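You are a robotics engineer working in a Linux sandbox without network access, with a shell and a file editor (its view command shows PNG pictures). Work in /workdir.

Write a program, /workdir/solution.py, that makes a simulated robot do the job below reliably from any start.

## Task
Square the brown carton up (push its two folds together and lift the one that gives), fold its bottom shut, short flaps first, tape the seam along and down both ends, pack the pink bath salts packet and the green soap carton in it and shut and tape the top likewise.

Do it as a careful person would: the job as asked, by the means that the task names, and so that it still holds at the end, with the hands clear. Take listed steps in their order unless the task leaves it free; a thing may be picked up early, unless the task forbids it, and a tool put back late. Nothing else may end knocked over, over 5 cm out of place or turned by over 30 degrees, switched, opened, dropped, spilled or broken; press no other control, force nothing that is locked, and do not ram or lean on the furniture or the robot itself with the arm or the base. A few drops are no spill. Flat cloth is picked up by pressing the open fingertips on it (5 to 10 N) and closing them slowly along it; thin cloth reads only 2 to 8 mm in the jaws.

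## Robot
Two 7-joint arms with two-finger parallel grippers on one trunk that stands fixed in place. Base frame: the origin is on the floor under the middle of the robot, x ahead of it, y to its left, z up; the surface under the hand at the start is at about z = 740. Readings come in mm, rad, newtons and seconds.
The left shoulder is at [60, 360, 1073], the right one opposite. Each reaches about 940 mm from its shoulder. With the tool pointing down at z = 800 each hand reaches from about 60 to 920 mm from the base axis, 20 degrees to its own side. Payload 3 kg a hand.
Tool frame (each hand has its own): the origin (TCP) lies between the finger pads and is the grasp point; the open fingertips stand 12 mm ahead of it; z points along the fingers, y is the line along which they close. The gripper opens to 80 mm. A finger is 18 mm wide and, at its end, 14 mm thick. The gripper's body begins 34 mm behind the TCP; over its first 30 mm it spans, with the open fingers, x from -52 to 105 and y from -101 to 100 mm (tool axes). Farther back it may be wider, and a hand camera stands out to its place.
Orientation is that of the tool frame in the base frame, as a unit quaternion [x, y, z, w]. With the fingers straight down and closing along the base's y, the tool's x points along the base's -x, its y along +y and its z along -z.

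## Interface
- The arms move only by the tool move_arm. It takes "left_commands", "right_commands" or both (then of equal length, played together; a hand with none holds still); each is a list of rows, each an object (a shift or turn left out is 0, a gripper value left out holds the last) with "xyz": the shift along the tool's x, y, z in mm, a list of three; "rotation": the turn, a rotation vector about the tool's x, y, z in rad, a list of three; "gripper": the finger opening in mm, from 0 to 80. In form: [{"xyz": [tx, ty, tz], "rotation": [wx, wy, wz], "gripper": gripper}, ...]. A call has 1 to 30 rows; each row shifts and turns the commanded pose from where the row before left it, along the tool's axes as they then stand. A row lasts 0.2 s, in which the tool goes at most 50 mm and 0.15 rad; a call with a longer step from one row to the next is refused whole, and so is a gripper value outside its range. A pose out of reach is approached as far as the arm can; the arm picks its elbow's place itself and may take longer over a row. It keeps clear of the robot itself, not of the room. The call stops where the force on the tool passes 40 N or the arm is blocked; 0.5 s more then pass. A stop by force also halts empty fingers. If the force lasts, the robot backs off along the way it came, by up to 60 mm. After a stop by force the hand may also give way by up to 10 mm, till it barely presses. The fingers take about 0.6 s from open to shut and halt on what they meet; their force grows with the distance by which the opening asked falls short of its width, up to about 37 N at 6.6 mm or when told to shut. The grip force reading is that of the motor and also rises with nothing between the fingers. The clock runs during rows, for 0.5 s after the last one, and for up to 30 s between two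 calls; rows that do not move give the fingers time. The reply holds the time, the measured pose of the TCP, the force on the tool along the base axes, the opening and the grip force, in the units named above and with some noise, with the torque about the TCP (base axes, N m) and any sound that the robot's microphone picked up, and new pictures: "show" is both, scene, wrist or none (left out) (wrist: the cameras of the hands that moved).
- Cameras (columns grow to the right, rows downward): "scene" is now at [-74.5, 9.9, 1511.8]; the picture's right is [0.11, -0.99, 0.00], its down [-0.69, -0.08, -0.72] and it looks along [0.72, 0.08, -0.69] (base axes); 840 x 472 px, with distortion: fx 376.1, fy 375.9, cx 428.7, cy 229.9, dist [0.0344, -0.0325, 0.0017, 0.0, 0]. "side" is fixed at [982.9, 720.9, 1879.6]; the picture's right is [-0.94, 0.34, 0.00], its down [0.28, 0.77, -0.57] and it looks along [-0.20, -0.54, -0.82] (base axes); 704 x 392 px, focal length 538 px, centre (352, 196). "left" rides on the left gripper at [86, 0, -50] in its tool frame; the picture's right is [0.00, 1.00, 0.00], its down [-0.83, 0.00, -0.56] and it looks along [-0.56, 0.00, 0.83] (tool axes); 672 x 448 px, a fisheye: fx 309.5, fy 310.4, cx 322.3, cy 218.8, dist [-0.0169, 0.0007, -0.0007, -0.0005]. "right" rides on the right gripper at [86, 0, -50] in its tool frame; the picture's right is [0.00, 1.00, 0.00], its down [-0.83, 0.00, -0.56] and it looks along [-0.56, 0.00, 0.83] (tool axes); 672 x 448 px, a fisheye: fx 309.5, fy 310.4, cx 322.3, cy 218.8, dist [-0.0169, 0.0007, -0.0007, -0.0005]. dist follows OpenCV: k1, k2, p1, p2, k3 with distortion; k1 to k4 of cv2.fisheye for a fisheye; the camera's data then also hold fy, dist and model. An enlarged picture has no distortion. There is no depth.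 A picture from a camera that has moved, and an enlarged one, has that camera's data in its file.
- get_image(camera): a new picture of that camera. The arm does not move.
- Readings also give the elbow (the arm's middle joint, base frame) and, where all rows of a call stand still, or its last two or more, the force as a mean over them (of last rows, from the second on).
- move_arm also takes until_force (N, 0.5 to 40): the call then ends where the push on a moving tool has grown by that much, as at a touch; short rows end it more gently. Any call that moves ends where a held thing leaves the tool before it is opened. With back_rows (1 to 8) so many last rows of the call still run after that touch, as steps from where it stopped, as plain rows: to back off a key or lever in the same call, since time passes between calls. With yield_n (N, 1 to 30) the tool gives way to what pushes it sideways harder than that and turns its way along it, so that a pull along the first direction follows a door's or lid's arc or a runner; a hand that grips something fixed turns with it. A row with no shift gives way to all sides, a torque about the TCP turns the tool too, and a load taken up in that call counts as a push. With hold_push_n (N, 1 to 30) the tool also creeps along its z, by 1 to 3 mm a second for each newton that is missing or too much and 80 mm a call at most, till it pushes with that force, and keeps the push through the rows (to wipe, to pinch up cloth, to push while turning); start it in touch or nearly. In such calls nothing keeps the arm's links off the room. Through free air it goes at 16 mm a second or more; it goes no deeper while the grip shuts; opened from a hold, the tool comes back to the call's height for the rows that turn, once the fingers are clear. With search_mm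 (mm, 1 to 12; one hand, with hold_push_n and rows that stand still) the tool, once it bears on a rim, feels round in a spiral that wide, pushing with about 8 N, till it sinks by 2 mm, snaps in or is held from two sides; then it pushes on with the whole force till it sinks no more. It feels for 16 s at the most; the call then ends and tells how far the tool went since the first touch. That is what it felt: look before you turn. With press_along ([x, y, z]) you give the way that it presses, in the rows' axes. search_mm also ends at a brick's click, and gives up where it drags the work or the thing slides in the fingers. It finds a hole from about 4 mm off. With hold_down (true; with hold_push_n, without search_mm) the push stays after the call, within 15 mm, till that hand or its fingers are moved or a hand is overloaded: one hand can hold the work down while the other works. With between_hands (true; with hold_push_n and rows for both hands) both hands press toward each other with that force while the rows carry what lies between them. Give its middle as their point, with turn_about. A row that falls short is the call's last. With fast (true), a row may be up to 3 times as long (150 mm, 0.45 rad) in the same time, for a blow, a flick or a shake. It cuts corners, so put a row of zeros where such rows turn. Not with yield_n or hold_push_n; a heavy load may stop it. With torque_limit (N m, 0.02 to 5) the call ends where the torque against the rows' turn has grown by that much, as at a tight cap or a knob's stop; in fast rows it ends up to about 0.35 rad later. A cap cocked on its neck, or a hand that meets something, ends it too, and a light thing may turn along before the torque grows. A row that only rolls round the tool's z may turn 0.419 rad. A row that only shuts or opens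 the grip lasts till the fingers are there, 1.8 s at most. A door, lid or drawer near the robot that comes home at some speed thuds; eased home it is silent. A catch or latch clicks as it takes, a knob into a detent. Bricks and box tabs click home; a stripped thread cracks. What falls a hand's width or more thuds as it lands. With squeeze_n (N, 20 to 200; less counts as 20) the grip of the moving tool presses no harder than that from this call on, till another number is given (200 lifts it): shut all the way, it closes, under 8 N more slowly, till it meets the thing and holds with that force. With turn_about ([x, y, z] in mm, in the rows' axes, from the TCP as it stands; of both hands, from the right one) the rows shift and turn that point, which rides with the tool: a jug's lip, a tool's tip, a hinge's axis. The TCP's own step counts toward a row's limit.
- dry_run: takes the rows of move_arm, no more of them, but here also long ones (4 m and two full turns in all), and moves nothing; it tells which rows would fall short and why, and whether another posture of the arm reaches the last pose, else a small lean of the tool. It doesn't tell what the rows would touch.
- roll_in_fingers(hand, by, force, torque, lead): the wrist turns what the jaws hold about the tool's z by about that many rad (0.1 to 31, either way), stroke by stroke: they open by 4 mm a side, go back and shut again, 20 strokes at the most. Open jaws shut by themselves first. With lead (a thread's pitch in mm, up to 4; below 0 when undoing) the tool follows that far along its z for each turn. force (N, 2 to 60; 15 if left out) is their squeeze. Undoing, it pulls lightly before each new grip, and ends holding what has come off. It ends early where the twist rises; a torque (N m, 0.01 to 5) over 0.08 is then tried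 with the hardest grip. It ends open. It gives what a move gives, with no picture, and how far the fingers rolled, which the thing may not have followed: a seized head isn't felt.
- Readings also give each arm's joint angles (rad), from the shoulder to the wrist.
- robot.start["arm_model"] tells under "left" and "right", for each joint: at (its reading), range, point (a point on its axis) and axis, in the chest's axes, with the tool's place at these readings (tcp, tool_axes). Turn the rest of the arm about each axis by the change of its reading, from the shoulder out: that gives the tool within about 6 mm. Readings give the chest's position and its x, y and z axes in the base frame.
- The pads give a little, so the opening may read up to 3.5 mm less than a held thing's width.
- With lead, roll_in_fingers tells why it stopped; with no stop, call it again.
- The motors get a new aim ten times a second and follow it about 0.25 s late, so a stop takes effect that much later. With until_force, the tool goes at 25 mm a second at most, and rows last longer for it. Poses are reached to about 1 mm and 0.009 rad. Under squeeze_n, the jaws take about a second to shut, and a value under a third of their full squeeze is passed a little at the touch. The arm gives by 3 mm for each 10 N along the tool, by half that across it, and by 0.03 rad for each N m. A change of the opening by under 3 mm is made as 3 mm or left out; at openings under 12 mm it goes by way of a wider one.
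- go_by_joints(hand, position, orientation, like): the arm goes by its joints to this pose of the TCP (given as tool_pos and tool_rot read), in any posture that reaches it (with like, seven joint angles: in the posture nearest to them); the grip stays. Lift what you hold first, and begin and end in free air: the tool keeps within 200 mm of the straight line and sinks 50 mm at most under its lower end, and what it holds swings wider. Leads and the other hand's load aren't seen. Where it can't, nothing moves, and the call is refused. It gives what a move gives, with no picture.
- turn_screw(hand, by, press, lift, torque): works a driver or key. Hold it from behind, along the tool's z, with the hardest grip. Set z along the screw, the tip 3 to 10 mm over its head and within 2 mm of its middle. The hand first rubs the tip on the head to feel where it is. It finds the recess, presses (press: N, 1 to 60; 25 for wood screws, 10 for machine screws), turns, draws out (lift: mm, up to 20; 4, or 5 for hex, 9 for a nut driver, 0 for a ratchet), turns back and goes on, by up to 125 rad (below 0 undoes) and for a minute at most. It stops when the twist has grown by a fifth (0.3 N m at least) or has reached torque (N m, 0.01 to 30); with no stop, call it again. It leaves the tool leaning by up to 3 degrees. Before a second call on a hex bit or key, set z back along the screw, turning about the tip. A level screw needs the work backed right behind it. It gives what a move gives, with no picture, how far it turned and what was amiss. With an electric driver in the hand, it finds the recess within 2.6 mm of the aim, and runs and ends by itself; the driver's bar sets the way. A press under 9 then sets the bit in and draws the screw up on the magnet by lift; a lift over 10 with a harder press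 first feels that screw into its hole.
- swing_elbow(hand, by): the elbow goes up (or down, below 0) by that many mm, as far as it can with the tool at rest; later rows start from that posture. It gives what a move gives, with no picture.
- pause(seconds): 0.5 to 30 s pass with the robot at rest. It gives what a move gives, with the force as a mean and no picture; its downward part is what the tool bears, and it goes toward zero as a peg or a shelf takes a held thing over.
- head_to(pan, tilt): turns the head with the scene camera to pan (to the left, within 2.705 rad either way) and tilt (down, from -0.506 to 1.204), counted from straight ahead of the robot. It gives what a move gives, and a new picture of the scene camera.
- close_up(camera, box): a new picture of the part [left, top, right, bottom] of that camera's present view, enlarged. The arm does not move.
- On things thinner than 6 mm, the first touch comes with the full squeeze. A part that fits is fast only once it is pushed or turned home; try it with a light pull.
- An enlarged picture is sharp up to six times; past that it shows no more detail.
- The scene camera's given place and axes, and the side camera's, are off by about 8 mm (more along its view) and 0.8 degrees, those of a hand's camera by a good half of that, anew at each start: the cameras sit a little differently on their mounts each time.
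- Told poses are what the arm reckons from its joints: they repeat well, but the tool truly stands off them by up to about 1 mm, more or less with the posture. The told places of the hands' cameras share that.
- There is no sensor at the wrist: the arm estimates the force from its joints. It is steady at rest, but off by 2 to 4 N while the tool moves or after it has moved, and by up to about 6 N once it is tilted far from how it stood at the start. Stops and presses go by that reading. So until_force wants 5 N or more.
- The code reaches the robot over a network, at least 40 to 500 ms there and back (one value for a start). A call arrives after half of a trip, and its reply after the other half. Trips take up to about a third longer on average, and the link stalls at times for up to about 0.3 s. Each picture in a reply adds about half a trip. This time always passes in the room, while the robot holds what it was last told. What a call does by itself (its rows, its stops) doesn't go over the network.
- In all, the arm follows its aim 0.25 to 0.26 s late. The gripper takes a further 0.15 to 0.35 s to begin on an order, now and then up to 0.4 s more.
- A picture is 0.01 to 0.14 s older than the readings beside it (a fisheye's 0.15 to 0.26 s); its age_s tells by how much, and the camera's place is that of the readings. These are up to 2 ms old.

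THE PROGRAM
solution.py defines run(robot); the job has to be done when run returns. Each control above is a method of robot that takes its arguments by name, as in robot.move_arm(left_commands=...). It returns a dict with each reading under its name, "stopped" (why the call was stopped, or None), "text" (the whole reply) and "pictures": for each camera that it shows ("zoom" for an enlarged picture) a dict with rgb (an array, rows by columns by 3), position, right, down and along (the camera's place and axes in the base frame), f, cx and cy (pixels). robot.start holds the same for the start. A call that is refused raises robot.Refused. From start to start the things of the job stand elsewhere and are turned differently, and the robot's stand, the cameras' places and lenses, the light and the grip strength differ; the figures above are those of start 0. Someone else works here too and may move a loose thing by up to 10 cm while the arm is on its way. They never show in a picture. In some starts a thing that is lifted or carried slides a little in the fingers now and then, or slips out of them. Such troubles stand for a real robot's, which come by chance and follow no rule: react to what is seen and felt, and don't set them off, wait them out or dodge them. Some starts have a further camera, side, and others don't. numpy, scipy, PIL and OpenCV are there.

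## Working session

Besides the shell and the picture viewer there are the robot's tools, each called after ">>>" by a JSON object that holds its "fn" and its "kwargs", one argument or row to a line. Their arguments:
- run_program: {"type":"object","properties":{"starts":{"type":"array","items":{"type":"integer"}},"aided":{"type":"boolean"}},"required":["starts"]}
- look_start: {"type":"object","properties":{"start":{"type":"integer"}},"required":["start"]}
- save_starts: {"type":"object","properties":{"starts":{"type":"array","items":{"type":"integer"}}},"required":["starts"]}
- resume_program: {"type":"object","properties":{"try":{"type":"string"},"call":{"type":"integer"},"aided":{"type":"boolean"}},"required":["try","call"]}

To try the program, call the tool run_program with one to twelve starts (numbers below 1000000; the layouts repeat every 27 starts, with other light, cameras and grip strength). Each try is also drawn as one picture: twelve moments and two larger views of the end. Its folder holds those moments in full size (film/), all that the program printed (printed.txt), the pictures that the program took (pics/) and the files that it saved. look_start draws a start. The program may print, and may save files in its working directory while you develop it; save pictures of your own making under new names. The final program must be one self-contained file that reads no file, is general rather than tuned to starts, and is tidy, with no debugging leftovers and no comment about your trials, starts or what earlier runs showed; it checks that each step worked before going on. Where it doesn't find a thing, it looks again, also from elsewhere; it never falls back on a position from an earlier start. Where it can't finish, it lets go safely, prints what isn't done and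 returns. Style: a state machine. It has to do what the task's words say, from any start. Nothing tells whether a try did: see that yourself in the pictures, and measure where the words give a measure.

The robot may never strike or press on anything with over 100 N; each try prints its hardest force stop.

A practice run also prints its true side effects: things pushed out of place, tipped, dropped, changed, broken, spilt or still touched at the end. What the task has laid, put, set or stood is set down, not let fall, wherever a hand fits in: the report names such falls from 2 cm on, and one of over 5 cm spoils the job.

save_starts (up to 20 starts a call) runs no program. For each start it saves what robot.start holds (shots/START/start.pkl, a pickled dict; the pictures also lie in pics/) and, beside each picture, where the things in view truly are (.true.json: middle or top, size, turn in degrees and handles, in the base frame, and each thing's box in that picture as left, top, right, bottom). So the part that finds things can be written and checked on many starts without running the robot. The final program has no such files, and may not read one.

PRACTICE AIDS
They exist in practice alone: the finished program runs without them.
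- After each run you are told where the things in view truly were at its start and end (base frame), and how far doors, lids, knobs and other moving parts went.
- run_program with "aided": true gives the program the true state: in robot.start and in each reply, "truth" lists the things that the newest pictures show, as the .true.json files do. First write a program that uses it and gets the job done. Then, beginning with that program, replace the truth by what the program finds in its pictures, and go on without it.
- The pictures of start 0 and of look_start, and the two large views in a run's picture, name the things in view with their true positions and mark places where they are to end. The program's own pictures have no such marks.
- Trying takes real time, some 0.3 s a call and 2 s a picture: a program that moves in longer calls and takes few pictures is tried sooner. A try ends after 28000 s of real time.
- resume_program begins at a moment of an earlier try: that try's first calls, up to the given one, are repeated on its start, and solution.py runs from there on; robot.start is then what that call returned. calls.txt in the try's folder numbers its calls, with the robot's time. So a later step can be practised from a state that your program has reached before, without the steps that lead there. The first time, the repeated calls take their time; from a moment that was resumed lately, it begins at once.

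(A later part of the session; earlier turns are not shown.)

```bash
cd /workdir/dev; cat p4_job.py
```

```text
# ---------------------------------------------------------------- the job

class Job:
    """A state machine: each state does one step, checks it and names the next state."""

    PACKING_TILT = 10       # keeps the hand's camera over the carton's wall
    SHORTEST_LEG = 30       # of the tape, down an end

    def __init__(self, robot):
        self.arms = Arms(robot)
        self.sight = Sight(self.arms)
        self.room = self.carton = self.gun = self.gun_home = None
        self.flat_spot = self.across_spot = self.ahead_spot = self.gun_spot = self.border = None
        self.packets = {}                           # those not yet packed, by name
        self.packed = {}
        self.sealed = set()                         # the lies of the carton in which its upper seam was taped
        self.carried = None                         # name of the packet in the left hand
        self.packet_hold = self.gun_hold = None     # poses of held things in the tool's frame
        self.failed = None                          # the state that last ran into trouble

    def run(self, state='survey'):
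        visits = Counter()
        while state and visits[state] < 12:
            visits[state] += 1
            try:
                state = getattr(self, state)()
            except Trouble as trouble:
                print(f'{state}: {trouble}')
                if state != 'recover':
                    self.failed = state
                state = 'recover'
        if state:
            self.give_up()
        else:
            print('The carton is packed, and taped at the bottom and the top.')

    def look(self, **expected):
        """Finds the carton anew, which should be as it was but for the changes given."""
        self.carton = self.sight.find('carton', replace(self.carton, **expected))
        return self.carton

    def check(self, lies, **expected):
        if self.look(**expected).lie not in lies:
            raise Trouble('the carton does not lie as it should')
        return self.carton

    def find_packet(self, name):
        self.packets[name] = self.sight.find(name, self.packets[name])
        return self.packets[name]

    def within_reach(self, hand, pose):
        outward = heading(bearing(pose[0] - self.arms.model[hand].points[0]))
        return all(self.arms.margin(hand, probe) > 0.15 for probe in (shifted(pose, outward * 15), pose, backed(pose, 80)))

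    def is_clear(self, pose, opening, but=None):
        """Whether a hand at this pose keeps off the carton and the packets."""
        fingers = block((-9, 9), np.outer((-1, 1), opening / 2 + vec(0, 14)).ravel(), (0, FINGERTIP))
        body = block((-25, 25), range(-100, 101, 20), (-34, -100))
        points = np.vstack(placed([fingers, body, block((50, 80, 113), (-13, 13), (-47, -85))], pose))
        others = [self.carton.bulk(), *(packet for name, packet in self.packets.items() if name != but)]
        return all(other.distance(points) >= 3 for other in others)

    # ---- getting ready

    def survey(self):
        self.arms.park()
        self.room = self.sight.survey()
        seen, near, far = self.sight.seen, self.room.near, self.room.far
        self.carton, self.gun, self.gun_home = seen['carton'], seen['gun'], seen['gun']
        self.packets = {name: seen[name] for name in PACKETS}
        spots = [replace(self.gun, x=self.gun.x - nearer) for nearer in range(0, 200, 20)]
        self.gun_spot = next((spot for spot in spots if self.within_reach('right', shifted(self.on_handle(spot), X * 10))), spots[-1])
        y = max(np.vstack(self.gun.parts())[:, 1].max() + 310, -200)
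        self.flat_spot = Thing(max(near + 130, min(self.carton.x, 690, far - 150)), y, ACROSS)
        x = max(near + 100, min(620, far - 160))
        self.across_spot = Thing(x, min(max(y + 75, -125 + 1.3 * (x - 620)), -60), ACROSS)
        x = max(near + 135, min(680, far - 190))
        self.ahead_spot = Thing(x, np.clip(max(y + 75, -130 - 1.2 * (x - 640)), -130, -70), AHEAD)
        self.border = max(self.flat_spot.y + 350, self.across_spot.y + 230)     # the hands need the table to its right
        return 'clear_space'

    def clear_space(self):
        """Sets packets that are in the hands' way, or hard to reach, aside."""
        for name in sorted(self.packets, key=lambda n: self.packets[n].x):
            if self.find_packet(name).parts()[0][:, 1].min() < self.border - 5 or not self.packing_grasp(name):
                if grasp := self.any_grasp(name):
                    self.pick(name, grasp)
                    self.put_aside()
                    return 'clear_space'
        return 'place_flat'

    def grasp(self, name, camera, tilt, lean=0, offset=0):
        """The left hand's pose on a packet, its opening and its lean, if that is in reach and clear."""
        packet = self.packets[name]
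        opening = min(80, packet.size[1] + 18)
        axes = frame(-Z, packet.along * camera) @ rot(Y, tilt) @ rot(X, lean)
        lowest = TABLE + 4 + (opening / 2 + 14) * sin(abs(lean)) + 9 * sin(tilt)
        tip = lowest if lean else max(lowest, TABLE + packet.size[2] - 16 - 0.25 * max(0, tilt - 10))
        pose = packet.at(offset, z=tip - axes[2, 2] * FINGERTIP), axes
        return (pose, opening, lean) if self.is_clear(pose, opening, name) and self.within_reach('left', pose) else None

    def packing_grasp(self, name):
        packet = self.packets[name]
        cameras = sorted((1, -1), key=lambda camera: camera * packet.along[0])
        return next(filter(None, (self.grasp(name, camera, self.PACKING_TILT) for camera in cameras)), None)

    def any_grasp(self, name):
        ways = [(camera, tilt, lean, offset) for camera in (1, -1) for tilt in (0, 10, 25, 40)
                for lean in (0, 9, -9, 17, -17, 24, -24) for offset in (0, 18, -18)
                if 79 * sin(abs(lean)) < self.packets[name].size[2] - 7]
        ways.sort(key=lambda w: w[1] + 3 * abs(w[2]) + abs(w[3]) + 5 * w[0] * self.packets[name].along[0])
        return next(filter(None, (self.grasp(name, *way) for way in ways)), None)

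    def pick(self, name, grasp):
        """Takes a packet up in the left hand."""
        arms, packet, (pose, opening, lean) = self.arms, self.packets[name], grasp
        over = backed(pose, 80)
        arms.swing(FROM_ABOVE, left=((over[0] - X * 30) * (1, 1, 0) + Z * (TABLE + 230), pose[1]), opening=opening)
        arms.go(left=[over, backed(pose, 50)])
        arms.go(left=pose, step=12, until_force=14)
        width = arms.grip('left', 0, squeeze=20)
        if not -8 < width - packet.size[1] < 4 + 35 * sin(abs(lean)):
            raise Trouble(f'the fingers did not close on the {name} packet')
        self.carried, self.packet_hold = name, within(pose, packet.pose)
        arms.go(left=backed(pose, 20), step=10, loaded=True)

    def carrying(self, spot, bottom, flip):
        """The hand's pose that has the carried packet level over a spot, its underside at this height."""
        middle = spot.at(z=bottom + self.packets[self.carried].size[2] / 2)
        return touching(middle, rot(Z, spot.yaw + flip) @ self.packet_hold[1].T, self.packet_hold[0])

    def put_aside(self):
        """Sets the carried packet down on a free place to the left, from which it is easy to take."""
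        arms, name, packet = self.arms, self.carried, self.packets[self.carried]
        others = [p for n, p in self.packets.items() if n != name]
        spots = [replace(packet, x=x, y=y, yaw=0) for x in np.arange(self.room.near + 75, 790, 145)
                 for y in np.arange(self.border + 40, max(self.room.left - 50, self.border + 41), 20)]
        spot = min(spots, key=lambda s: s.apart(packet) + s.y
                   + 100 * sum(max(0, 35 - o.distance(s.parts()[0]), 120 - o.apart(s)) for o in others))
        place, axes = arms.pose('left')
        flip = max((0, 180), key=lambda f: min(0.4, arms.margin('left', self.carrying(spot, TABLE, f)))
                   + 0.01 * self.carrying(spot, TABLE, f)[1][:, 0] @ axes[:, 0])
        arms.go(left=(place + vec(-15, 8, 45), axes), step=20)
        arms.swing(FROM_ABOVE, left=self.carrying(spot, max(TABLE + 60, place[2]), flip), step=30)
        arms.go(left=self.carrying(spot, TABLE + 15, flip), step=25, rest=1)
        arms.lower('left', self.carrying(spot, TABLE + 1, flip), 18)
        arms.grip('left', min(80, packet.size[1] + 18))
        self.packets[name], self.carried = spot, None
        arms.raise_hands(110, 'left')
        arms.park('left')

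    def place_flat(self):
        """Slides the flat carton, under the right hand's fingertips, to where both hands have room."""
        arms, spot, flat = self.arms, self.flat_spot, self.check(('flat',))
        if flat.is_at(spot, 15, 6):
            return 'square'

        def on(sheet, z):
            return sheet.at(35, z=z + FINGERTIP), frame(-Z, -sheet.across)

        arms.swing(FROM_ABOVE, right=on(flat, TABLE + 120), opening=80)
        arms.go(right=on(flat, TABLE + 25))
        arms.go(right=on(flat, TABLE + 7), step=6, rest=1)
        arms.go(right=on(spot, TABLE + 7), step=15, turn=0.07, rest=1, loaded=True)
        arms.raise_hands(120, 'right')
        arms.park('right')
        self.carton = flat.moved(spot)
        return 'place_flat'

    # ---- squaring

    def square(self):
        """Pushes the two folds together and lifts the right one, then bends the tube past square."""
        arms, tube = self.arms, self.carton
        along, across = tube.along, tube.across
        opened = 2 if tube.lie == 'flat' else max(2, tube.corner)
        fold = tube.at(-(LENGTH + WIDTH * cos(opened)) / 2)
        left_part, right_part = vec(-9, 0, 9), vec(-9, 0, 4)

        def opening_up(angle, lift, push):
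            tilt = min(bearing(vec(LENGTH + WIDTH * cos(angle), WIDTH * sin(angle))) + lift, 27)
            lean = rot(across, -tilt)
            height = 0.5 + 3 * cos(tilt) + 15 * sin(tilt)
            wall = 0 if angle < 15 else np.clip(((height - 4) * cos(angle) - 4) / sin(angle), -4, 2)
            other = fold + Z * 4 + rot(across, -lift) @ (along * (LENGTH + WIDTH * cos(angle)) + Z * WIDTH * sin(angle))
            return {'left': touching(fold + along * (wall + push / 2) + Z * height, lean @ frame(-Z, -along), left_part),
                    'right': touching(other + lean @ along * (3 * sin(angle) - push / 2),
                                      lean @ frame(-Z, along), right_part)}

        def bending(angle):
            left, right = opening_up(90, 1, 0).values()
            rise = along * (LENGTH * (1 - cos(angle)) + 4) + Z * LENGTH * sin(angle)
            return {'left': touching(left[0] + left[1] @ left_part + rise, rot(across, -min(angle, 20)) @ left[1], left_part),
                    'right': touching(right[0] + right[1] @ right_part, rot(across, 0.7 * angle) @ right[1], right_part)}

        def beside(gap, height=0):
            return {hand: shifted(pose, Z * height) for hand, pose in opening_up(opened, 0.1, -2 * gap).items()}

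        gap = 11 + opened / 2
        arms.swing(FROM_ABOVE, **beside(gap, 160), opening=50)
        arms.go(**beside(gap, 15))
        arms.go(**beside(gap), step=3, rest=1)
        arms.go(**beside(-5), step=4, rest=2)
        if opened < 15:     # nearly flat, it gives only to a firm push
            lift = max(0, (12 - opened) * 0.4)
            arms.go(**opening_up(opened, lift, 10), step=8, turn=0.04, rest=2, loaded=True)
            arms.go(**opening_up(opened, lift, 29), step=1.5, rest=2, loaded=True)
        stages = [stage for stage in ((15, 0.5, 24), (25, 1, 10), (40, 1, 2), (60, 1, 0)) if stage[0] > opened] + [(80, 1, 0)]
        arms.follow([opening_up(*stage) for stage in stages], step=8, turn=0.04, rest=1, loaded=True)
        arms.follow([bending(a) for a in (5, 15, 25, 35, 44)], step=10, turn=0.05, rest=20, loaded=True)
        arms.follow([bending(a) for a in (30, 15, 5, 1)], step=10, turn=0.05, rest=1, loaded=True)
        left, right = arms.pose('left'), arms.pose('right')
        arms.go(left=[shifted(left, -along * 35 + Z * 15), shifted(left, -along * 90 + Z * 230)],
                right=[shifted(right, along * 45 + Z * 20), shifted(right, along * 90 + Z * 130)], step=25)
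        arms.park()
        middle = fold + along * (LENGTH / 2 + 15)
        if abs(self.check(('lying',), x=middle[0], y=middle[1], lie='lying', corner=90).corner - 90) > 12:
            raise Trouble('the carton did not stay square')
        return 'stand_up'

    def stand_up(self):
        """Takes the tube by its end walls and stands it on its top flaps."""
        arms, tube, spot = self.arms, self.carton, self.across_spot
        toward_bottom, over_middle = 12, 45

        def holding(point, yaw, roll, gap):
            along = heading(yaw)
            return {h: touching(point - inward * (END + gap), rot(-along, roll) @ frame(inward, Z), vec(0, 0, FINGERTIP))
                    for h, inward in (('left', along), ('right', -along))}

        start = tube.at(0, -toward_bottom, TABLE + SIDE + over_middle)
        goal = spot.at(0, over_middle, TABLE + FLAP + HEIGHT / 2 + toward_bottom + 2)
        arms.swing(FROM_SIDE, **holding(start + Z * 170, tube.yaw, -20, 80), opening=30)
        arms.go(**holding(start, tube.yaw, -20, 30))
        arms.go(**holding(start, tube.yaw, -20, -4), step=6, rest=2)
        arms.follow([holding(start + (goal - start) * f + Z * 60, tube.yaw + wrap(spot.yaw - tube.yaw) * f, -20 + 90 * f, -4)
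                     for f in (0, 0.25, 0.5, 0.75, 1)], step=20, loaded=True)
        arms.go(**holding(goal, spot.yaw, 70, -3), step=10, rest=1, loaded=True)
        arms.go(**holding(goal, spot.yaw, 70, 30), step=8, loaded=True)
        arms.go(**holding(goal + Z * 200, spot.yaw, 0, 90))
        arms.park()
        self.carton = Carton(spot.x, spot.y, spot.yaw, 'down')
        return 'fold_short'

    # ---- flaps

    def bring(self, spot):
        """Has the standing carton at a spot. Returns it as it is seen there."""
        lie = self.carton.lie
        for _ in range(3):
            if self.check((lie,)).is_at(spot, 35, 10):
                return self.carton
            self.steer(spot)
        raise Trouble('the carton does not go to its place')

    def steer(self, spot):
        """Slides and turns the carton to a spot by a long flap, pinched in the right hand."""
        arms, box = self.arms, self.carton
        tilt = rot(-box.along, box.long[0])
        point = box.at(0, -(WIDTH + BOARD) / 2, box.crease) + tilt @ Z * (FLAP - 13)

        def along_the_way(share, axes):
            turn = rot(Z, wrap(spot.yaw - box.yaw) * share)
            return box.at() + (spot.at() - box.at()) * share + turn @ (point - box.at()), turn @ axes

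        axes = max((tilt @ frame(-Z, box.along * side) for side in (-1, 1)),
                   key=lambda axes: min(arms.margin('right', along_the_way(share, axes)) for share in (0, 0.5, 1)))
        pose = point, axes
        arms.swing(FROM_ABOVE, right=shifted(backed(pose, 50), Z * 60), opening=45)
< truncated lines 272-472 >
... return touching(box.at(45, 12, box.lid + height), pitched(heading(box.yaw - 75), 50), vec(-7, 0, 11))

    def roller_place(self):
        """Where the roller is: toward the robot from the carton's middle, aside, and over the lid."""
        box, roller = self.carton, placed(placed([GUN_ROLLER], self.gun_hold), self.arms.pose('right'))[0]
        return (roller - box.at(z=box.lid)) @ rot(Z, box.yaw) * (-1, 1, 1)

    def tape_far_end(self):
        """Holds the long flaps shut, and runs the roller up the far end and on to the lid."""
        arms, gun, wall, grasped = self.arms, self.wielding, END + ROLLER_RADIUS, self.gun_hold
        arms.swing(FROM_SIDE, self.gun_and_hand(), right=self.beside_carton(-50), step=30, turn=0.11, rest=2)
        origin, axes = self.gun_hold = self.sight.in_hand('right', 'gun', self.gun, grasped, (5, 4, 4))
        slide, tilt = within(grasped, self.gun_hold)
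        if np.linalg.norm(slide) > 14 or Rotation.from_matrix(tilt).magnitude() > np.radians(6):
            raise Trouble('the gun has slid in the fingers')
        self.check((self.carton.lie,))
        arms.swing(FROM_ABOVE, left=self.holding_shut(130), opening=56)
        arms.go(left=self.holding_shut(55))
        arms.go(left=self.holding_shut(-7), step=8, rest=1)
        arms.go(right=[gun(-wall - 22, -62, 90, -125), gun(-wall - 20, -62, 90)], step=25, rest=1)
        arms.go(right=gun(20 - wall, -62, 90), step=5, rest=2)      # the handle gives in the fingers, and the tape needs 5 N
        arms.go(right=[gun(20 - wall, -10, 90), gun(14 - wall, 5, 90), gun(10 - wall, 21, 90), gun(-96, 21, 90)], step=5, loaded=True)
        for height in (11, 8, 5, 2):
            arms.go(right=gun(-96, height, 90), step=4, rest=1, loaded=True)
            if self.roller_place()[2] > height + 1.5:      # the lid bears the roller, and so tells where it is
                self.gun_hold = origin + axes[:, 0] * (self.roller_place()[2] - ROLLER_RADIUS), axes
                return 'tape_seam'
        raise Trouble('the roller does not meet the lid')

    def tape_seam(self):
        """Runs the roller along the seam; the left hand gives way and takes hold again behind it."""
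        arms, gun, box = self.arms, self.wielding, self.carton
        arms.go(right=[gun(-96, 9, 90), gun(-65, 9, 90)], step=5, rest=1, loaded=True)
        arms.go(left=[shifted(self.holding_shut(65), -box.along * 35),
                      shifted(self.holding_shut(120), box.across * 200 - box.along * 40)])
        arms.go(right=gun(-20, 9, 90), step=10, rest=1, loaded=True)
        self.carton = self.sight.glimpse(replace(box, long=(90, 90), short=(90, 90)),
                                         placed(self.gun_and_hand(), arms.pose('right')))
        arms.go(right=[gun(40, 7.5, 45), gun(85, 5, 5)], step=10, turn=0.1, rest=1, loaded=True)
        arms.swing(FROM_ABOVE, left=self.holding_down(55), opening=40)
        arms.go(left=self.holding_down(15))
        arms.go(left=self.holding_down(-8), step=5, rest=1)
        return 'tape_near_end'

    def tape_near_end(self):
        """Runs the roller down the near end. That nudges the carton, and so tells where its wall is."""
        arms, gun, wall = self.arms, self.wielding, END + ROLLER_RADIUS
        arms.go(right=[gun(wall + 6, 5, 5), gun(wall + 6, -9, 5)], step=6, loaded=True)
        arms.go(right=[gun(wall - 5, -9, 5), gun(wall - 7, -40, 8), gun(wall - 9, -66, 15)], step=4, rest=1, loaded=True)
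        self.carton = self.carton.moved(Thing(*self.carton.at(wall - self.roller_place()[0])[:2], self.carton.yaw))
        return 'cut_tape'

    def cut_tape(self):
        """Tips the gun up until its blade meets the wall."""
        arms, gun, wall = self.arms, self.wielding, END + ROLLER_RADIUS
        cutting = END + BLADE @ vec(cos(56), sin(56))
        arms.go(right=[gun(wall + 5, -66, 18), gun(wall + 5, -57, 40), gun(cutting + 8, -57, 56)], step=12, turn=0.1, loaded=True)
        arms.go(right=gun(cutting - 5, -57, 56), step=3, rest=2, loaded=True)
        arms.go(right=gun(cutting + 20, -52, 56), step=12, loaded=True)
        arms.go(right=[gun(cutting + 20, -30, 75, -60), gun(cutting + 15, -30, 80, -130), self.beside_carton(-50)], step=30)
        arms.go(left=[self.holding_down(40), shifted(self.holding_down(110), (self.carton.across - self.carton.along) * 100)])
        return 'return_gun'

    def return_gun(self):
        arms, (place, axes), (origin, held) = self.arms, self.gun_spot.pose, self.gun_hold
        lying = touching(place, axes @ held.T, origin)
        arms.swing(FROM_ABOVE, self.gun_and_hand(), right=shifted(lying, Z * 55), step=30, turn=0.11)
        arms.go(right=shifted(lying, Z * 25), step=25, rest=1)
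        arms.lower('right', lying, 20)
        self.gun = self.gun_spot
        self.release_handle()
        arms.park()
        return 'check_tape'

    def check_tape(self):
        """Measures the tape along the seam and down both ends."""
        box = self.check((self.carton.lie,))
        self.gun = self.sight.find('gun', self.gun)
        if box.lie not in self.sealed and min(box.long) > 70:
            near, seam, far = self.sight.tape(box)
            print(f'tape: {seam:.0f} mm along the seam, {near:.0f} and {far:.0f} mm down the ends')
            if seam > LENGTH - 10 and min(near, far) >= self.SHORTEST_LEG:
                self.sealed.add(box.lie)
        if box.lie not in self.sealed:
            return 'take_gun'
        return 'turn_over' if box.lie == 'down' else 'tidy_up'

    def tidy_up(self):
        """Sees that the gun lies where it was found."""
        self.gun = self.sight.find('gun', self.gun)
        if self.gun_is_home():
            return None
        self.move_gun(self.gun_home)
        return 'tidy_up'

    def gun_is_home(self):
        return self.gun_hold is None and self.gun.is_at(self.gun_home, 25, 12) and not self.gun.plate_up

    # ---- packing

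    def turn_over(self):
        """Takes the carton by its long walls and turns it the right way up."""
        arms, box = self.arms, self.carton
        spot = Thing(max(self.room.near + 130, self.across_spot.x), self.ahead_spot.y, box.yaw)
        below_middle = 20

        def holding(where, z, roll, pitch, gap):
            edge = -6 if roll < -90 else 6      # the tip's edge that it rocks on when pitched
            point = where.at(z=z) + rot(where.across, roll) @ Z * edge
            return {h: touching(point - inward * (SIDE + gap),
                                rot(np.cross(Z, inward), pitch) @ rot(where.across, roll) @ frame(inward, Z),
                                vec(edge, 0, FINGERTIP))
                    for h, inward in (('left', -where.across), ('right', where.across))}

        start = box.crease - HEIGHT / 2 - below_middle
        goal = replace(box, lie='up').crease - HEIGHT / 2 + below_middle + 1
        high = TABLE + 185
        arms.swing(FROM_SIDE, **holding(box, start + 200, -135, 0, 80), opening=70)
        arms.follow([holding(box, start + 120, -180, 0, 50), holding(box, start, -180, 13, 25)])
        arms.go(**holding(box, start, -180, 13, -4.5), step=6, rest=2)
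        arms.follow([holding(box, start + 25, -180, 13, -4.5), holding(box, high, -180, 0, -4.5)], step=15, loaded=True)
        arms.follow([holding(Thing(box.x + (spot.x - box.x) * f, box.y + (spot.y - box.y) * f, box.yaw), high, -180 + 180 * f, 0, -4.5)
                     for f in np.linspace(0, 1, 7)[1:]], step=20, loaded=True)
        arms.follow([holding(spot, goal + 40, 0, 13, -4.5), holding(spot, goal, 0, 13, -4)], step=12, rest=1, loaded=True)
        arms.go(**holding(spot, goal, 0, 13, 25), step=8, loaded=True)
        arms.go(**holding(spot, goal + 220, 0, 30, 90))
        arms.park()
        self.carton = Carton(spot.x, spot.y, spot.yaw, 'up')
        return 'open_long'

    def open_long(self):
        """Spreads the long flaps, to let the hand in."""
        box = self.bring(self.ahead_spot if self.carton.apart(self.ahead_spot) > 90 else replace(self.carton, yaw=AHEAD))
        self.spread(-box.across, WIDTH / 2, FLAP, 55)
        if max(self.look(long=(-27, -27)).long) > -15:
            raise Trouble('a long flap did not stay spread')
        return 'open_short'

    def open_short(self):
        box = self.bring(self.across_spot)
        self.spread(box.along, LENGTH / 2, FLAP - BOARD, 28)
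        if max(self.look(short=(-10, -10)).short) > 5:
            raise Trouble('a short flap did not stay spread')
        return 'pack'

    def pack(self):
        """Lays the pink packet on the bottom and the green one on it."""
        if not self.packets:
            return 'fold_short'
        arms, name = self.arms, next(iter(self.packets))
        self.bring(self.across_spot)
        packet = self.find_packet(name)
        grasp = self.packing_grasp(name)
        if not grasp:
            self.make_room(name)
            return 'pack'
        self.pick(name, grasp)
        hold = self.sight.in_hand('left', name, packet, self.packet_hold, (8, 1.5, 2))
        if np.linalg.norm(hold[0] - self.packet_hold[0]) > 8:
            raise Trouble(f'the {name} packet is not held by its middle')
        box = self.check(('up',))
        spot = Thing(*box.at(0, 13)[:2], box.yaw + 90)
        flip = min((0, 180), key=lambda f: self.carrying(spot, TABLE, f)[1][:, 0] @ box.across)
        bottom, above = self.packing_height(), box.crease + FLAP + 15
        arms.raise_hands(above - TABLE - 20, 'left')
        arms.swing(FROM_ABOVE, left=self.carrying(spot, above, flip), step=30, rest=1)
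        arms.go(left=self.carrying(spot, bottom + 100, flip), step=20)
        arms.lower('left', self.carrying(spot, bottom, flip), 12)
        arms.grip('left', packet.size[1] + 14)
        arms.go(left=self.carrying(spot, above, flip), step=20)
        self.carried = None
        arms.park('left')
        if not self.sight.lies_inside(name, box):
            raise Trouble(f'the {name} packet is not seen in the carton')
        self.packed[name] = self.packets.pop(name)
        return 'pack'

    def packing_height(self):
        return TABLE + BOARD + sum(packed.size[2] for packed in self.packed.values()) + (2 if self.packed else 7)

    def repack(self):
        """Draws a packet that has fallen into the carton to the middle, takes it up and sets it down."""
        arms, box, name = self.arms, self.carton, next(iter(self.packets))
        pose = (box.at(0, 13, self.packing_height() + PACKETS[name][2] - 6),
                frame(-Z, -box.across) @ rot(Y, self.PACKING_TILT))
        packet = self.packed[name] = self.packets.pop(name)
        print(f'The {name} packet has fallen into the carton.')
        arms.swing(FROM_ABOVE, left=shifted(pose, Z * 180), opening=80)
        arms.go(left=shifted(pose, Z * 100), step=20)
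        for _ in range(3):
            arms.lower('left', pose, 60)
            if arms.pose('left')[0][2] < pose[0][2] + 5:
                break
            arms.go(left=arms.pose('left'), rest=3, hold_push_n=7)      # a fingertip stands on the packet
            arms.go(left=arms.pose('left'), rest=5, hold_push_n=7, opening=15)
            arms.raise_hands(15, 'left')
            arms.grip('left', 80)
        width = arms.grip('left', 0, squeeze=20)
        self.packed[name] = min(packet.lies(), key=lambda lie: abs(lie.size[1] - width))
        if abs(self.packed[name].size[1] - width) > 8:
            raise Trouble(f'the {name} packet cannot be taken up in the carton')
        arms.go(left=shifted(pose, Z * 30), step=10, rest=1)
        arms.lower('left', pose, 12)
        arms.grip('left', width + 14)
        arms.go(left=shifted(pose, Z * 180), step=20)
        arms.park('left')
        return 'pack'

    def make_room(self, name):
        """Moves a packet that cannot be packed from where it lies, and if need be the carton first."""
        if not self.any_grasp(name):
            self.bring(replace(self.across_spot, y=self.across_spot.y - 100))
        if not (grasp := self.any_grasp(name)):
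            raise Trouble(f'there is no way to take the {name} packet')
        self.pick(name, grasp)
        self.put_aside()

    # ---- trouble

    def recover(self):
        """Lets go, and takes the job up again from what is then seen."""
        self.let_go()
        if self.failed == 'survey':
            return 'survey'
        box = self.look()
        if box.lie == 'flat':
            return 'clear_space'
        if box.lie == 'lying':
            return 'stand_up' if abs(box.corner - 90) <= 12 else 'square'
        if self.failed == 'pack' and self.sight.lies_inside(next(iter(self.packets)), box):
            return 'repack'
        return {'stand_up': 'fold_short', 'repack': 'pack', 'fold_long': 'fold_short' if max(box.long) < 30 else 'fold_long',
                **dict.fromkeys(('take_gun', 'tape_far_end', 'tape_seam', 'tape_near_end', 'cut_tape', 'return_gun'), 'check_tape'),
                'turn_over': 'turn_over' if box.lie == 'down' else 'open_long'}.get(self.failed, self.failed)

    def let_go(self):
        """Puts down what the hands still hold, and takes them out of the way."""
        arms = self.arms
        if not arms.held['left']:
            self.carried = None
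        if not arms.held['right']:
            self.gun_hold = None
        if self.carried:
            arms.raise_hands(max(0, TABLE + 220 - arms.pose('left')[0][2]), 'left')
            self.put_aside()
        self.draw_back('left')
        if self.gun_hold:
            self.free_gun()
            self.return_gun()
        self.draw_back('right')

    def draw_back(self, hand):
        arms = self.arms
        if not arms.is_parked(hand):
            arms.grip(hand, min(80, arms.opening(hand) + 20))
            place, axes = pose = backed(arms.pose(hand), 40)
            arms.go(**{hand: [pose, (vec(*place[:2], max(place[2], 1060)), axes)]}, step=25)
        arms.park(hand)

    def free_gun(self):
        """Takes the gun off the carton's ends, and up."""
        pose, (run, aside, height) = self.arms.pose('right'), self.roller_place()
        if abs(aside) < SIDE + 30 and abs(run) > END - 10:
            pose = shifted(pose, -self.carton.along * np.sign(run) * 20)
        self.arms.go(right=[pose, shifted(pose, Z * max(0, 70 - height))], step=20)

    def give_up(self):
        try:
            self.let_go()
        except Trouble as trouble:
            print(f'letting go: {trouble}')
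        steps = {'squaring the carton': self.carton and self.carton.lie in ('down', 'up'),
                 'shutting and taping the bottom': 'down' in self.sealed,
                 **{f'packing the {name} packet': name in self.packed for name in PACKETS},
                 'shutting and taping the top': 'up' in self.sealed,
                 'putting the tape gun back': self.gun is None or self.gun_is_home()}
        print('Not done: ' + ', '.join(step for step, done in steps.items() if not done) + '.')
```

```bash
cd /workdir/dev; sed -n 270,475p p4_job.py
```

```text
        pose = point, axes
        arms.swing(FROM_ABOVE, right=shifted(backed(pose, 50), Z * 60), opening=45)
        arms.go(right=[backed(pose, 50), pose], step=15)
        if not 1 < arms.grip('right', 0, squeeze=20) < 8:
            raise Trouble('the fingers did not close on the flap')
        arms.go(right=[along_the_way(f, axes) for f in np.linspace(0, 1, 9)[1:]], step=12, turn=0.08, rest=1, loaded=True)
        arms.grip('right', 45)
        pose = backed(arms.pose('right'), 50)
        arms.go(right=[pose, shifted(pose, Z * 60)])
        arms.park('right')
        self.carton = box.moved(spot)

    def fold_short(self):
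        """Bends both short flaps far into the carton, so that they stay about level."""
        arms, box = self.arms, self.bring(self.across_spot)

        def at(inside, height):
            poses = {}
            for hand, inward in (('left', box.along), ('right', -box.along)):
                axes = frame(inward * cos(78) - Z * sin(78), -box.across)
                point = box.at(0, -12, box.crease + height) + inward * (inside - LENGTH / 2)
                poses[hand] = touching(point, axes, vec(0, 40 * np.sign(axes[:, 1] @ inward), FINGERTIP))
            return poses

        outside = -35 + FLAP * sin(min(*box.short, 0))
        arms.swing(FROM_ABOVE, **at(outside, 130), opening=80)
        arms.go(**at(outside, 46))
        arms.follow([at(*p) for p in ((10, 42), (22, 25), (28, 8), (28, -5), (27, -20), (22, -28), (16, -33), (9, -35))],
                    step=7, rest=14)
        arms.follow([at(*p) for p in ((27, -20), (29, 0), (29, 40))], step=12, loaded=True)
        arms.go(**at(10, 140))
        arms.park()
        if min(self.look(short=(85, 85)).short) < 65:
            raise Trouble('a short flap did not stay folded')
        return 'fold_long'

    def fold_long(self):
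        """Folds both long flaps down on the short ones. They spring about halfway back."""
        arms, box = self.arms, self.bring(self.ahead_spot)
        tips = np.array([(-9, 0, 9), (-6, 0, 12), (6, 0, 12)], float)

        def at(angle, gap=0):
            poses = {}
            for hand, inward in (('left', -box.across), ('right', box.across)):
                axes = pitched(inward, 30)
                outward, up = Z * sin(angle) - inward * cos(angle), inward * sin(angle) + Z * cos(angle)
                height = tips @ axes.T @ outward
                weight = np.exp((height.min() - height) / 1.5)
                contact = weight @ tips @ axes.T / weight.sum()
                crease = box.at(z=box.crease + 1) - inward * WIDTH / 2
                poses[hand] = crease + up * (45 - contact @ up) + outward * (BOARD + gap - height.min()), axes
            return poses

        start = min(*box.long, 30)
        arms.swing(FROM_SIDE, **{h: shifted(p, Z * 110) for h, p in at(start, 50).items()}, opening=40)
        arms.go(**at(start, 25))
        arms.follow([at(a) for a in np.linspace(start, 55, 5)], step=5, until_force=20)     # a raised short flap would jam them
        arms.follow([at(a) for a in (67, 79, 91)], step=8, rest=3, loaded=True)
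        arms.follow([at(70), at(50), at(30), at(30, 40)], step=15, loaded=True)
        arms.raise_hands(110, *HANDS)
        arms.park()
        if min(self.look(long=(47, 47)).long) < 30:
            raise Trouble('a long flap did not stay folded')
        return 'take_gun'

    def spread(self, toward, reach, flap, angle):
        """Bends two opposite flaps outward, with a hand inside each."""
        arms, box = self.arms, self.carton

        def at(bent, height=0):
            poses = {}
            for hand, inward in (('left', toward), ('right', -toward)):
                point = box.at(z=box.crease + height) - inward * reach + (Z * cos(bent) - inward * sin(bent)) * (flap - 23)
                poses[hand] = touching(point, pitched(inward, 68, camera_up=False), vec(8, 0, 10))
            return poses

        arms.swing(FROM_ABOVE, **at(0, 130), opening=0)
        arms.follow([at(-22, 50), at(-22)], step=20)
        arms.follow([at(a) for a in (0, angle / 3, 2 * angle / 3, angle)], step=8, rest=1)
        arms.follow([at(angle / 2), at(0), at(0, 130)], step=20, loaded=True)
        arms.park()

    # ---- taping

    @staticmethod
    def on_handle(gun, camera=-1, tilt=0, back=0):
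        """The right hand's pose on a gun's handle; as for taping, unless told otherwise.

        Its camera is toward the nose (1) or the tail (-1); it may lean to the tail, and hold farther back.
        """
        place, axes = gun.pose
        return place + axes @ (GUN_GRASP - X * back), frame(gun.along * sin(tilt) - Z * cos(tilt), gun.along * camera)

    def grip_handle(self, pose, squeeze=200):
        arms = self.arms
        arms.swing(FROM_ABOVE, right=shifted(backed(pose, 80), Z * 100 - X * 30), opening=55)
        arms.go(right=[backed(pose, 80), backed(pose, 50)])
        arms.go(right=pose, step=15, rest=1, until_force=14)
        if not 19 < arms.grip('right', 0, squeeze) < 25:
            raise Trouble('the fingers did not close on the handle')

    def release_handle(self):
        arms = self.arms
        arms.grip('right', 55)
        self.gun_hold, pose = None, backed(arms.pose('right'), 80)
        arms.go(right=[pose, shifted(pose, Z * 70 - X * 30)])

    def way_to_hold(self, stops, ways):
        """The first of these ways of holding the handle that serves for the gun at all these stops."""
        return next((way for way in ways if self.is_clear(self.on_handle(stops[0], *way), 55)
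                     and all(self.within_reach('right', self.on_handle(stop, *way)) for stop in stops)), None)

    def move_gun(self, goal):
        """Does the next thing that it takes to have the gun lie at a place, on its plate."""
        gun = self.gun
        turn = np.clip(wrap(goal.yaw - gun.yaw), -60, 60)
        stops = [replace(gun, x=gun.x + (goal.x - gun.x) * f, y=gun.y + (goal.y - gun.y) * f, yaw=gun.yaw + turn * f ** 2)
                 for f in np.linspace(0, 1, 7)]
        holds = [(camera, tilt, back) for tilt, back in ((0, 0), (12, 20), (0, 85), (12, 85), (22, 85)) for camera in (-1, 1)]
        if gun.plate_up and (way := self.way_to_hold([gun], [(1, 0, GUN_TAIL), (-1, 0, GUN_TAIL)])):
            self.turn_gun_over(way[0])
        elif way := self.way_to_hold(stops, holds):
            self.slide_gun(stops, way)
        else:
            self.drag_gun(goal)
        self.arms.park('right')

    def slide_gun(self, stops, way):
        self.grip_handle(self.on_handle(self.gun, *way))
        self.arms.go(right=[shifted(self.on_handle(stop, *way), Z * 2) for stop in stops], step=15, turn=0.08, rest=1, loaded=True)
        self.gun = stops[-1]
        self.release_handle()

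    def drag_gun(self, goal):
        """Draws the gun some way toward a place, with the fingertips pressed on its roll."""
        arms, gun = self.arms, self.gun
        shift = (goal.at() - gun.at()) * min(1, 120 / max(1, gun.apart(goal)))
        top = gun.parts()[1].mean(axis=0) * (1, 1, 0) + Z * (TABLE + 54 + FINGERTIP)
        poses = [(top, frame(-Z, heading(camera))) for camera in range(-180, 180, 20)]
        pose = next((pose for pose in poses if self.is_clear(pose, 70) and self.within_reach('right', pose)
                     and self.within_reach('right', shifted(pose, shift))), None)
        if not pose:
            raise Trouble('there is no way to take the gun')
        arms.swing(FROM_ABOVE, right=backed(pose, 180), opening=70)
        arms.go(right=backed(pose, 20))
        arms.lower('right', backed(pose, -3), 15)
        arms.go(right=arms.pose('right'), rest=3, hold_push_n=10)
        arms.go(right=shifted(arms.pose('right'), shift), step=10, rest=1, hold_push_n=10)
        arms.raise_hands(180, 'right')
        self.gun = replace(gun, x=gun.x + shift[0], y=gun.y + shift[1])

    def turn_gun_over(self, camera):
        """Lifts the gun by its tail, so that it hangs, and lays it down on its other side."""
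        arms, length = self.arms, 290
        spot = Gun(min(self.gun_spot.x, max(640, self.room.near + 70)), self.gun_spot.y, -25, not self.gun.plate_up)

        def laying(rise):
            pose = self.on_handle(spot, -camera, rise * 0.6, GUN_TAIL)
            return shifted(pose, (spot.along * (1 - cos(rise)) + Z * sin(rise)) * length)

        pose = self.on_handle(self.gun, camera, 0, GUN_TAIL)
        self.grip_handle(pose, squeeze=20)
        arms.go(right=[shifted(pose, self.gun.along * ahead + Z * up) for ahead, up in ((20, 120), (20, length + 35))], step=15, loaded=True)
        arms.swing(FROM_ABOVE, right=shifted(laying(70), Z * 55), step=20, turn=0.1, rest=2)
        arms.go(right=[laying(rise) for rise in range(70, -1, -10)], step=12, rest=1)
        self.gun = spot
        self.release_handle()

    def take_gun(self):
        """Takes the gun by its handle. If it lies awkwardly, it is first moved to a handy place."""
        self.gun = self.sight.find('gun', self.gun)
        if self.gun.plate_up or not self.way_to_hold([self.gun], [(-1, 0, 0)]):
            self.move_gun(self.gun_spot)
            return 'take_gun'
        pose = self.on_handle(self.gun)
        self.grip_handle(pose)
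        self.gun_hold = within(pose, self.gun.pose)
        self.arms.go(right=shifted(pose, Z * 50), step=8, loaded=True)
        return 'tape_far_end'

    def gun_and_hand(self):
        return placed(self.gun.shape, self.gun_hold) + hand_parts(22)

    def wielding(self, run, height, dip, aside=0):
        """The hand's pose that has the roller this far from the carton's middle toward the robot
        and over its lid, the gun's nose dipped."""
        box, (origin, axes) = self.carton, self.gun_hold
        nose, up = box.along * cos(dip) - Z * sin(dip), box.along * sin(dip) + Z * cos(dip)
        return touching(box.at(-run, aside, box.lid + height),
                        np.column_stack([nose, up, np.cross(nose, up)]) @ axes.T, origin + axes @ GUN_ROLLER)

    def beside_carton(self, run):
        return self.wielding(run, TABLE + 60 - self.carton.lid, 70, -210)

    def holding_shut(self, height):
        """The left hand's pose with a fingertip on each long flap, at this height over the lid."""
        box = self.carton
        return touching(box.at(-25, 0, box.lid + height), pitched(box.along, 76, camera_up=False), vec(6, 0, FINGERTIP))

    def holding_down(self, height):
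        """The left hand's pose on the lid's far half, out of the right arm's way."""
        box = self.carton
        return touching(box.at(45, 12, box.lid + height), pitched(heading(box.yaw - 75), 50), vec(-7, 0, 11))

    def roller_place(self):
        """Where the roller is: toward the robot from the carton's middle, aside, and over the lid."""
```

```bash
cd /workdir/dev; cat p1_base.py
```

```text
"""Square a flat carton up, tape its bottom, pack two packets in it and tape its top.

Lengths are in mm and angles in degrees unless said otherwise; places are in the base frame.
"""
from collections import Counter
from copy import copy
from dataclasses import dataclass, replace

import cv2
import numpy as np
from scipy.spatial.transform import Rotation

# ---------------------------------------------------------------- measures

TABLE = 740.0
BOARD = 3.5                         # thickness of the cardboard
LENGTH, WIDTH, HEIGHT = 210.0, 150.0, 101.0     # the carton, inside its creases
FLAP = 76.2                         # from its crease to its edge
END = LENGTH / 2 + BOARD            # middle of the carton to the outside of an end wall
SIDE = WIDTH / 2 + BOARD            # ... and of a long wall
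PACKETS = {'pink': (105.0, 52.0, 42.0), 'green': (90.0, 54.0, 32.0)}

# The tape gun's frame: x to its nose, z up while it lies on its side plate.
GUN_MIDDLE = 29.0                   # height of that frame's origin over the table
GUN_GRASP = np.array([-40.0, -16.5, -3.0])
GUN_TAIL = 96.0                     # from that grasp back to the last one that the handle allows
GUN_ROLLER = np.array([141.0, -51.0, 0.0])
ROLLER_RADIUS = 12.0
BLADE = np.array([-11.0, 25.0])     # from the roller's axis

X, Y, Z = np.eye(3)
HANDS = ('left', 'right')
FINGERTIP = 12.0                    # ahead of the tool's origin

# Headings of the carton's seam: across the robot for the short flaps and for packing,
# nearly straight ahead for the long flaps and for taping.
ACROSS, AHEAD = -90.0, -20.0

# Arm postures without the last joint: hand from above, and hand from the side.
FROM_ABOVE = {'left': (0.3, 0.2, 0.0, 2.0, 0.0, 1.0), 'right': (0.2, 0.3, 0.0, 1.9, 0.0, 0.9)}
FROM_SIDE = {'left': (0.1, 0.9, 0.3, 1.7, 1.8, 1.2), 'right': (-0.2, 0.8, 0.0, 1.9, 1.4, 1.7)}
AT_REST = {'left': (0.2, -0.6, 0.0, 2.6, 0.0, 1.1), 'right': (-0.5, -0.5, 0.0, 2.5, 0.0, 1.1)}
PARKED = {'left': np.array([400.0, 430.0, 1100.0]), 'right': np.array([400.0, -560.0, 1100.0])}


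class Trouble(Exception):
    """A step did not go as it should."""


class Slip(Trouble):
    """What a hand held has left it."""


# ---------------------------------------------------------------- geometry

def vec(*values):
    return np.array(values, float)


def unit(v):
    return v / np.linalg.norm(v)


def cos(degrees):
    return np.cos(np.radians(degrees))


def sin(degrees):
    return np.sin(np.radians(degrees))


def heading(degrees):
    return vec(cos(degrees), sin(degrees), 0)


def bearing(v):
    return np.degrees(np.arctan2(v[1], v[0]))


def wrap(degrees, period=360):
    return (degrees + period / 2) % period - period / 2


def rot(axis, degrees):
    return Rotation.from_rotvec(unit(axis) * np.radians(degrees)).as_matrix()


def frame(z, x):
    """Tool axes with the fingers along z and the camera toward x."""
    z = unit(z)
    x = unit(x - z * (x @ z))
    return np.column_stack([x, np.cross(z, x), z])


def pitched(toward, pitch, camera_up=True):
    """Tool axes pointing in a level direction, dipped by pitch, the fingers side by side."""
    up = Z * cos(pitch) + toward * sin(pitch)
    return frame(toward * cos(pitch) - Z * sin(pitch), up if camera_up else -up)


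def touching(point, axes, part):
    """The pose with these axes that puts a part of the tool at a point."""
    return point - axes @ part, axes


def shifted(pose, by):
    return pose[0] + by, pose[1]


def backed(pose, by):
    """The pose drawn back along the fingers."""
    return shifted(pose, -pose[1][:, 2] * by)


def within(pose, other):
    """The other pose in this one's frame."""
    return pose[1].T @ (other[0] - pose[0]), pose[1].T @ other[1]


def placed(parts, pose):
    return [part @ pose[1].T + pose[0] for part in parts]


# ---------------------------------------------------------------- arms

class Kinematics:
    """One arm, from the joint axes that the robot tells."""

    def __init__(self, model, chest, chest_axes):
        self.zero = vec(*model['at'])
        self.low, self.high = np.array(model['range']).T
        self.points = np.array(model['point']) @ chest_axes + chest
        self.axes = np.array([unit(vec(*a)) for a in model['axis']]) @ chest_axes
        self.tcp = vec(*model['tcp']) @ chest_axes + chest
        self.tool = Rotation.from_matrix((np.array(model['tool_axes']) @ chest_axes).T).as_matrix()

    def forward(self, q):
        """The tool's place and axes, and each joint's place and axis."""
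        turn, shift, points, axes = np.eye(3), np.zeros(3), [], []
        joints = Rotation.from_rotvec(self.axes * (q - self.zero)[:, None]).as_matrix()
        for joint, point, axis in zip(joints, self.points, self.axes):
            points.append(turn @ point + shift)
            axes.append(turn @ axis)
            shift = shift + turn @ (point - joint @ point)
            turn = turn @ joint
        return turn @ self.tcp + shift, turn @ self.tool, np.array(points), np.array(axes)

    def inverse(self, pose, q):
        """Joint angles near q that reach the pose, or None."""
        for i in range(60):
            place, turn, points, axes = self.forward(q)
            error = np.r_[(pose[0] - place) / 300, Rotation.from_matrix(pose[1] @ turn.T).as_rotvec()]
            if np.linalg.norm(error) < 1e-3 and i >= 8:
                break
            jacobian = np.vstack([np.cross(axes, place - points).T / 300, axes.T])
            step = jacobian.T @ np.linalg.solve(jacobian @ jacobian.T + 1e-3 * np.eye(6), error)
            if i < 50:
                inward = 0.02 / (q - self.low + 0.05) ** 2 - 0.02 / (self.high - q + 0.05) ** 2
                step += (np.eye(7) - np.linalg.pinv(jacobian) @ jacobian) @ np.clip(inward, -0.2, 0.2)
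            q = np.clip(q + step * min(1, 0.4 / np.abs(step).max()), self.low + 0.02, self.high - 0.02)
        return q if np.linalg.norm(error) < 5e-3 else None

    def solve(self, pose, posture):
        """Joint angles that reach the pose in about this posture, or None."""
        seeds = [vec(*posture, roll) for roll in np.linspace(self.low[6] + 0.2, self.high[6] - 0.2, 9)]
        seed = max(seeds, key=lambda q: np.trace(self.forward(q)[1].T @ pose[1]))
        return self.inverse(pose, seed)

    def margin(self, pose, posture):
        """How far, in rad, the joints stay from their limits at this pose; below 0 if it is out of reach."""
        q = self.solve(pose, posture)
        return -1.0 if q is None else np.minimum(q - self.low, self.high - q).min()


class Arms:
    """Moves the hands through poses (place, axes) given in the base frame."""

    def __init__(self, robot):
        self.robot = robot
        self.readings = robot.start
        self.aims = {}      # the commanded poses, which differ from the measured ones under load
        self.held = dict.fromkeys(HANDS, 0)     # the width of what each hand has gripped
        chest, axes = vec(*robot.start['chest position']), np.array(robot.start['chest axes'], float)
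        self.model = {h: Kinematics(robot.start['arm_model'][h], chest, axes) for h in HANDS}

    def call(self, control, **arguments):
        try:
            reply = getattr(self.robot, control)(**arguments)
        except self.robot.Refused as refusal:
            raise Trouble(f'{control} was refused: {refusal}')
        if 'left_tool_pos' in reply:
            self.readings = reply
        return reply

    def pose(self, hand):
        return (vec(*self.readings[hand + '_tool_pos']),
                Rotation.from_quat(self.readings[hand + '_tool_rot']).as_matrix())

    def joints(self, hand):
        return vec(*self.readings[hand + '_joint angles'])

    def opening(self, hand):
        return self.readings[hand + '_opening']

    def margin(self, hand, pose):
        return self.model[hand].margin(pose, FROM_ABOVE[hand])

    def is_parked(self, hand):
        return np.linalg.norm(self.pose(hand)[0] - PARKED[hand]) < 10

    def go(self, step=40, turn=0.14, opening=None, rest=0, loaded=False, **options):
        """Moves left= and right= in step through a pose or a list of poses each.

        loaded: go on from the commanded pose, so that a push already made is kept.
        """
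        ways = {h: options.pop(h) for h in HANDS if h in options}
        ways = {h: way if isinstance(way, list) else [way] for h, way in ways.items()}
        at = {h: self.aims[h] if loaded and h in self.aims else self.pose(h) for h in ways}
        rows = {h: [] for h in ways}
        for goals in zip(*ways.values()):
            legs = {h: (goal[0] - at[h][0], Rotation.from_matrix(at[h][1].T @ goal[1]).as_rotvec())
                    for h, goal in zip(ways, goals)}
            count = int(np.ceil(max(max(np.linalg.norm(shift) / step, np.linalg.norm(spin) / turn, 1e-6)
                                    for shift, spin in legs.values())))
            for (h, (shift, spin)), goal in zip(legs.items(), goals):
                axes = at[h][1]
                for _ in range(count):
                    rows[h].append({'xyz': (axes.T @ shift / count).tolist(), 'rotation': (spin / count).tolist()})
                    axes = axes @ Rotation.from_rotvec(spin / count).as_matrix()
                at[h] = goal
        for h in ways:
            rows[h] += [{'xyz': [0, 0, 0]} for _ in range(rest)]
            if opening is not None:
                rows[h][0]['gripper'] = opening
        total = len(next(iter(rows.values())))
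        for part in np.array_split(np.arange(total), int(np.ceil(total / 30))):
            reply = self.call('move_arm', **{h + '_commands': [rows[h][i] for i in part] for h in ways}, **options)
            if 'left the tool' in (reply['stopped'] or '') or any(self.opening(h) < 0.6 * self.held[h] for h in ways):
                self.aims, self.held = {}, dict.fromkeys(HANDS, 0)
                raise Slip('the held thing has slipped out of the fingers')
            if reply['stopped']:
                self.aims = {}
                raise Trouble('the arm was stopped: ' + reply['stopped'])
        for h in ways:
            self.aims[h] = at[h]
            place, axes = self.pose(h)
            if (np.linalg.norm(place - at[h][0]) > 20
                    or Rotation.from_matrix(axes.T @ at[h][1]).magnitude() > 0.15):
                self.aims = {}
                raise Trouble(f'the {h} hand fell short of its aim')

    def follow(self, poses, **options):
        """Moves through a list of {hand: pose}."""
        self.go(**{h: [p[h] for p in poses] for h in poses[0]}, **options)

    def swing(self, posture, load=(), **options):
        """Moves left= and right= straight through free air, turning the way that the joints allow.

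        load: parts, in the tool's frame, that are kept clear of the table on the way.
        """
        goals = {h: options.pop(h) for h in HANDS if h in options}
        ways = {}
        for h, goal in goals.items():
            model, start, place = self.model[h], self.joints(h), self.pose(h)[0]
            end = model.solve(goal, posture[h])
            if end is None:
                raise Trouble(f'the {h} hand cannot reach its aim')
            way = [(place + (goal[0] - place) * f, model.forward(start + (end - start) * f)[1]) for f in (0.2, 0.4, 0.6, 0.8)]
            ways[h] = [shifted(pose, Z * max([0] + [TABLE + 50 - part[:, 2].min() for part in placed(load, pose)]))
                       for pose in way] + [goal]
        self.go(**ways, **options)

    def raise_hands(self, by, *hands):
        self.go(**{h: shifted(self.pose(h), Z * by) for h in hands})

    def lower(self, hand, pose, leeway):
        """Sets a held thing down at a pose, or up to leeway above it if it bears sooner."""
        try:
            self.go(**{hand: pose}, step=6, rest=1, until_force=10)
        except Trouble as trouble:
            if isinstance(trouble, Slip) or np.linalg.norm(self.pose(hand)[0] - pose[0]) > leeway:
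                raise

    def grip(self, hand, opening, squeeze=200):
        self.call('move_arm', **{hand + '_commands': [{'gripper': opening}]}, squeeze_n=squeeze)
        self.held[hand] = self.opening(hand) if opening == 0 else 0
        return self.opening(hand)

    def park(self, *hands):
        """Takes hands that are in free air out of the head camera's way, with the elbows up."""
        goals = {h: (PARKED[h], frame(-Z, -X)) for h in hands or HANDS}
        away = {h: goal for h, goal in goals.items() if not self.is_parked(h)}
        if away:
            self.swing(FROM_ABOVE, **away)
        for hand, (place, axes) in goals.items():
            posture = self.model[hand].solve((place, axes), AT_REST[hand])
            if np.abs(self.joints(hand) - posture).max() > 0.3:
                self.call('go_by_joints', hand=hand, position=place.tolist(),
                          orientation=Rotation.from_matrix(axes).as_quat().tolist(), like=posture.tolist())
                self.aims.pop(hand, None)
```

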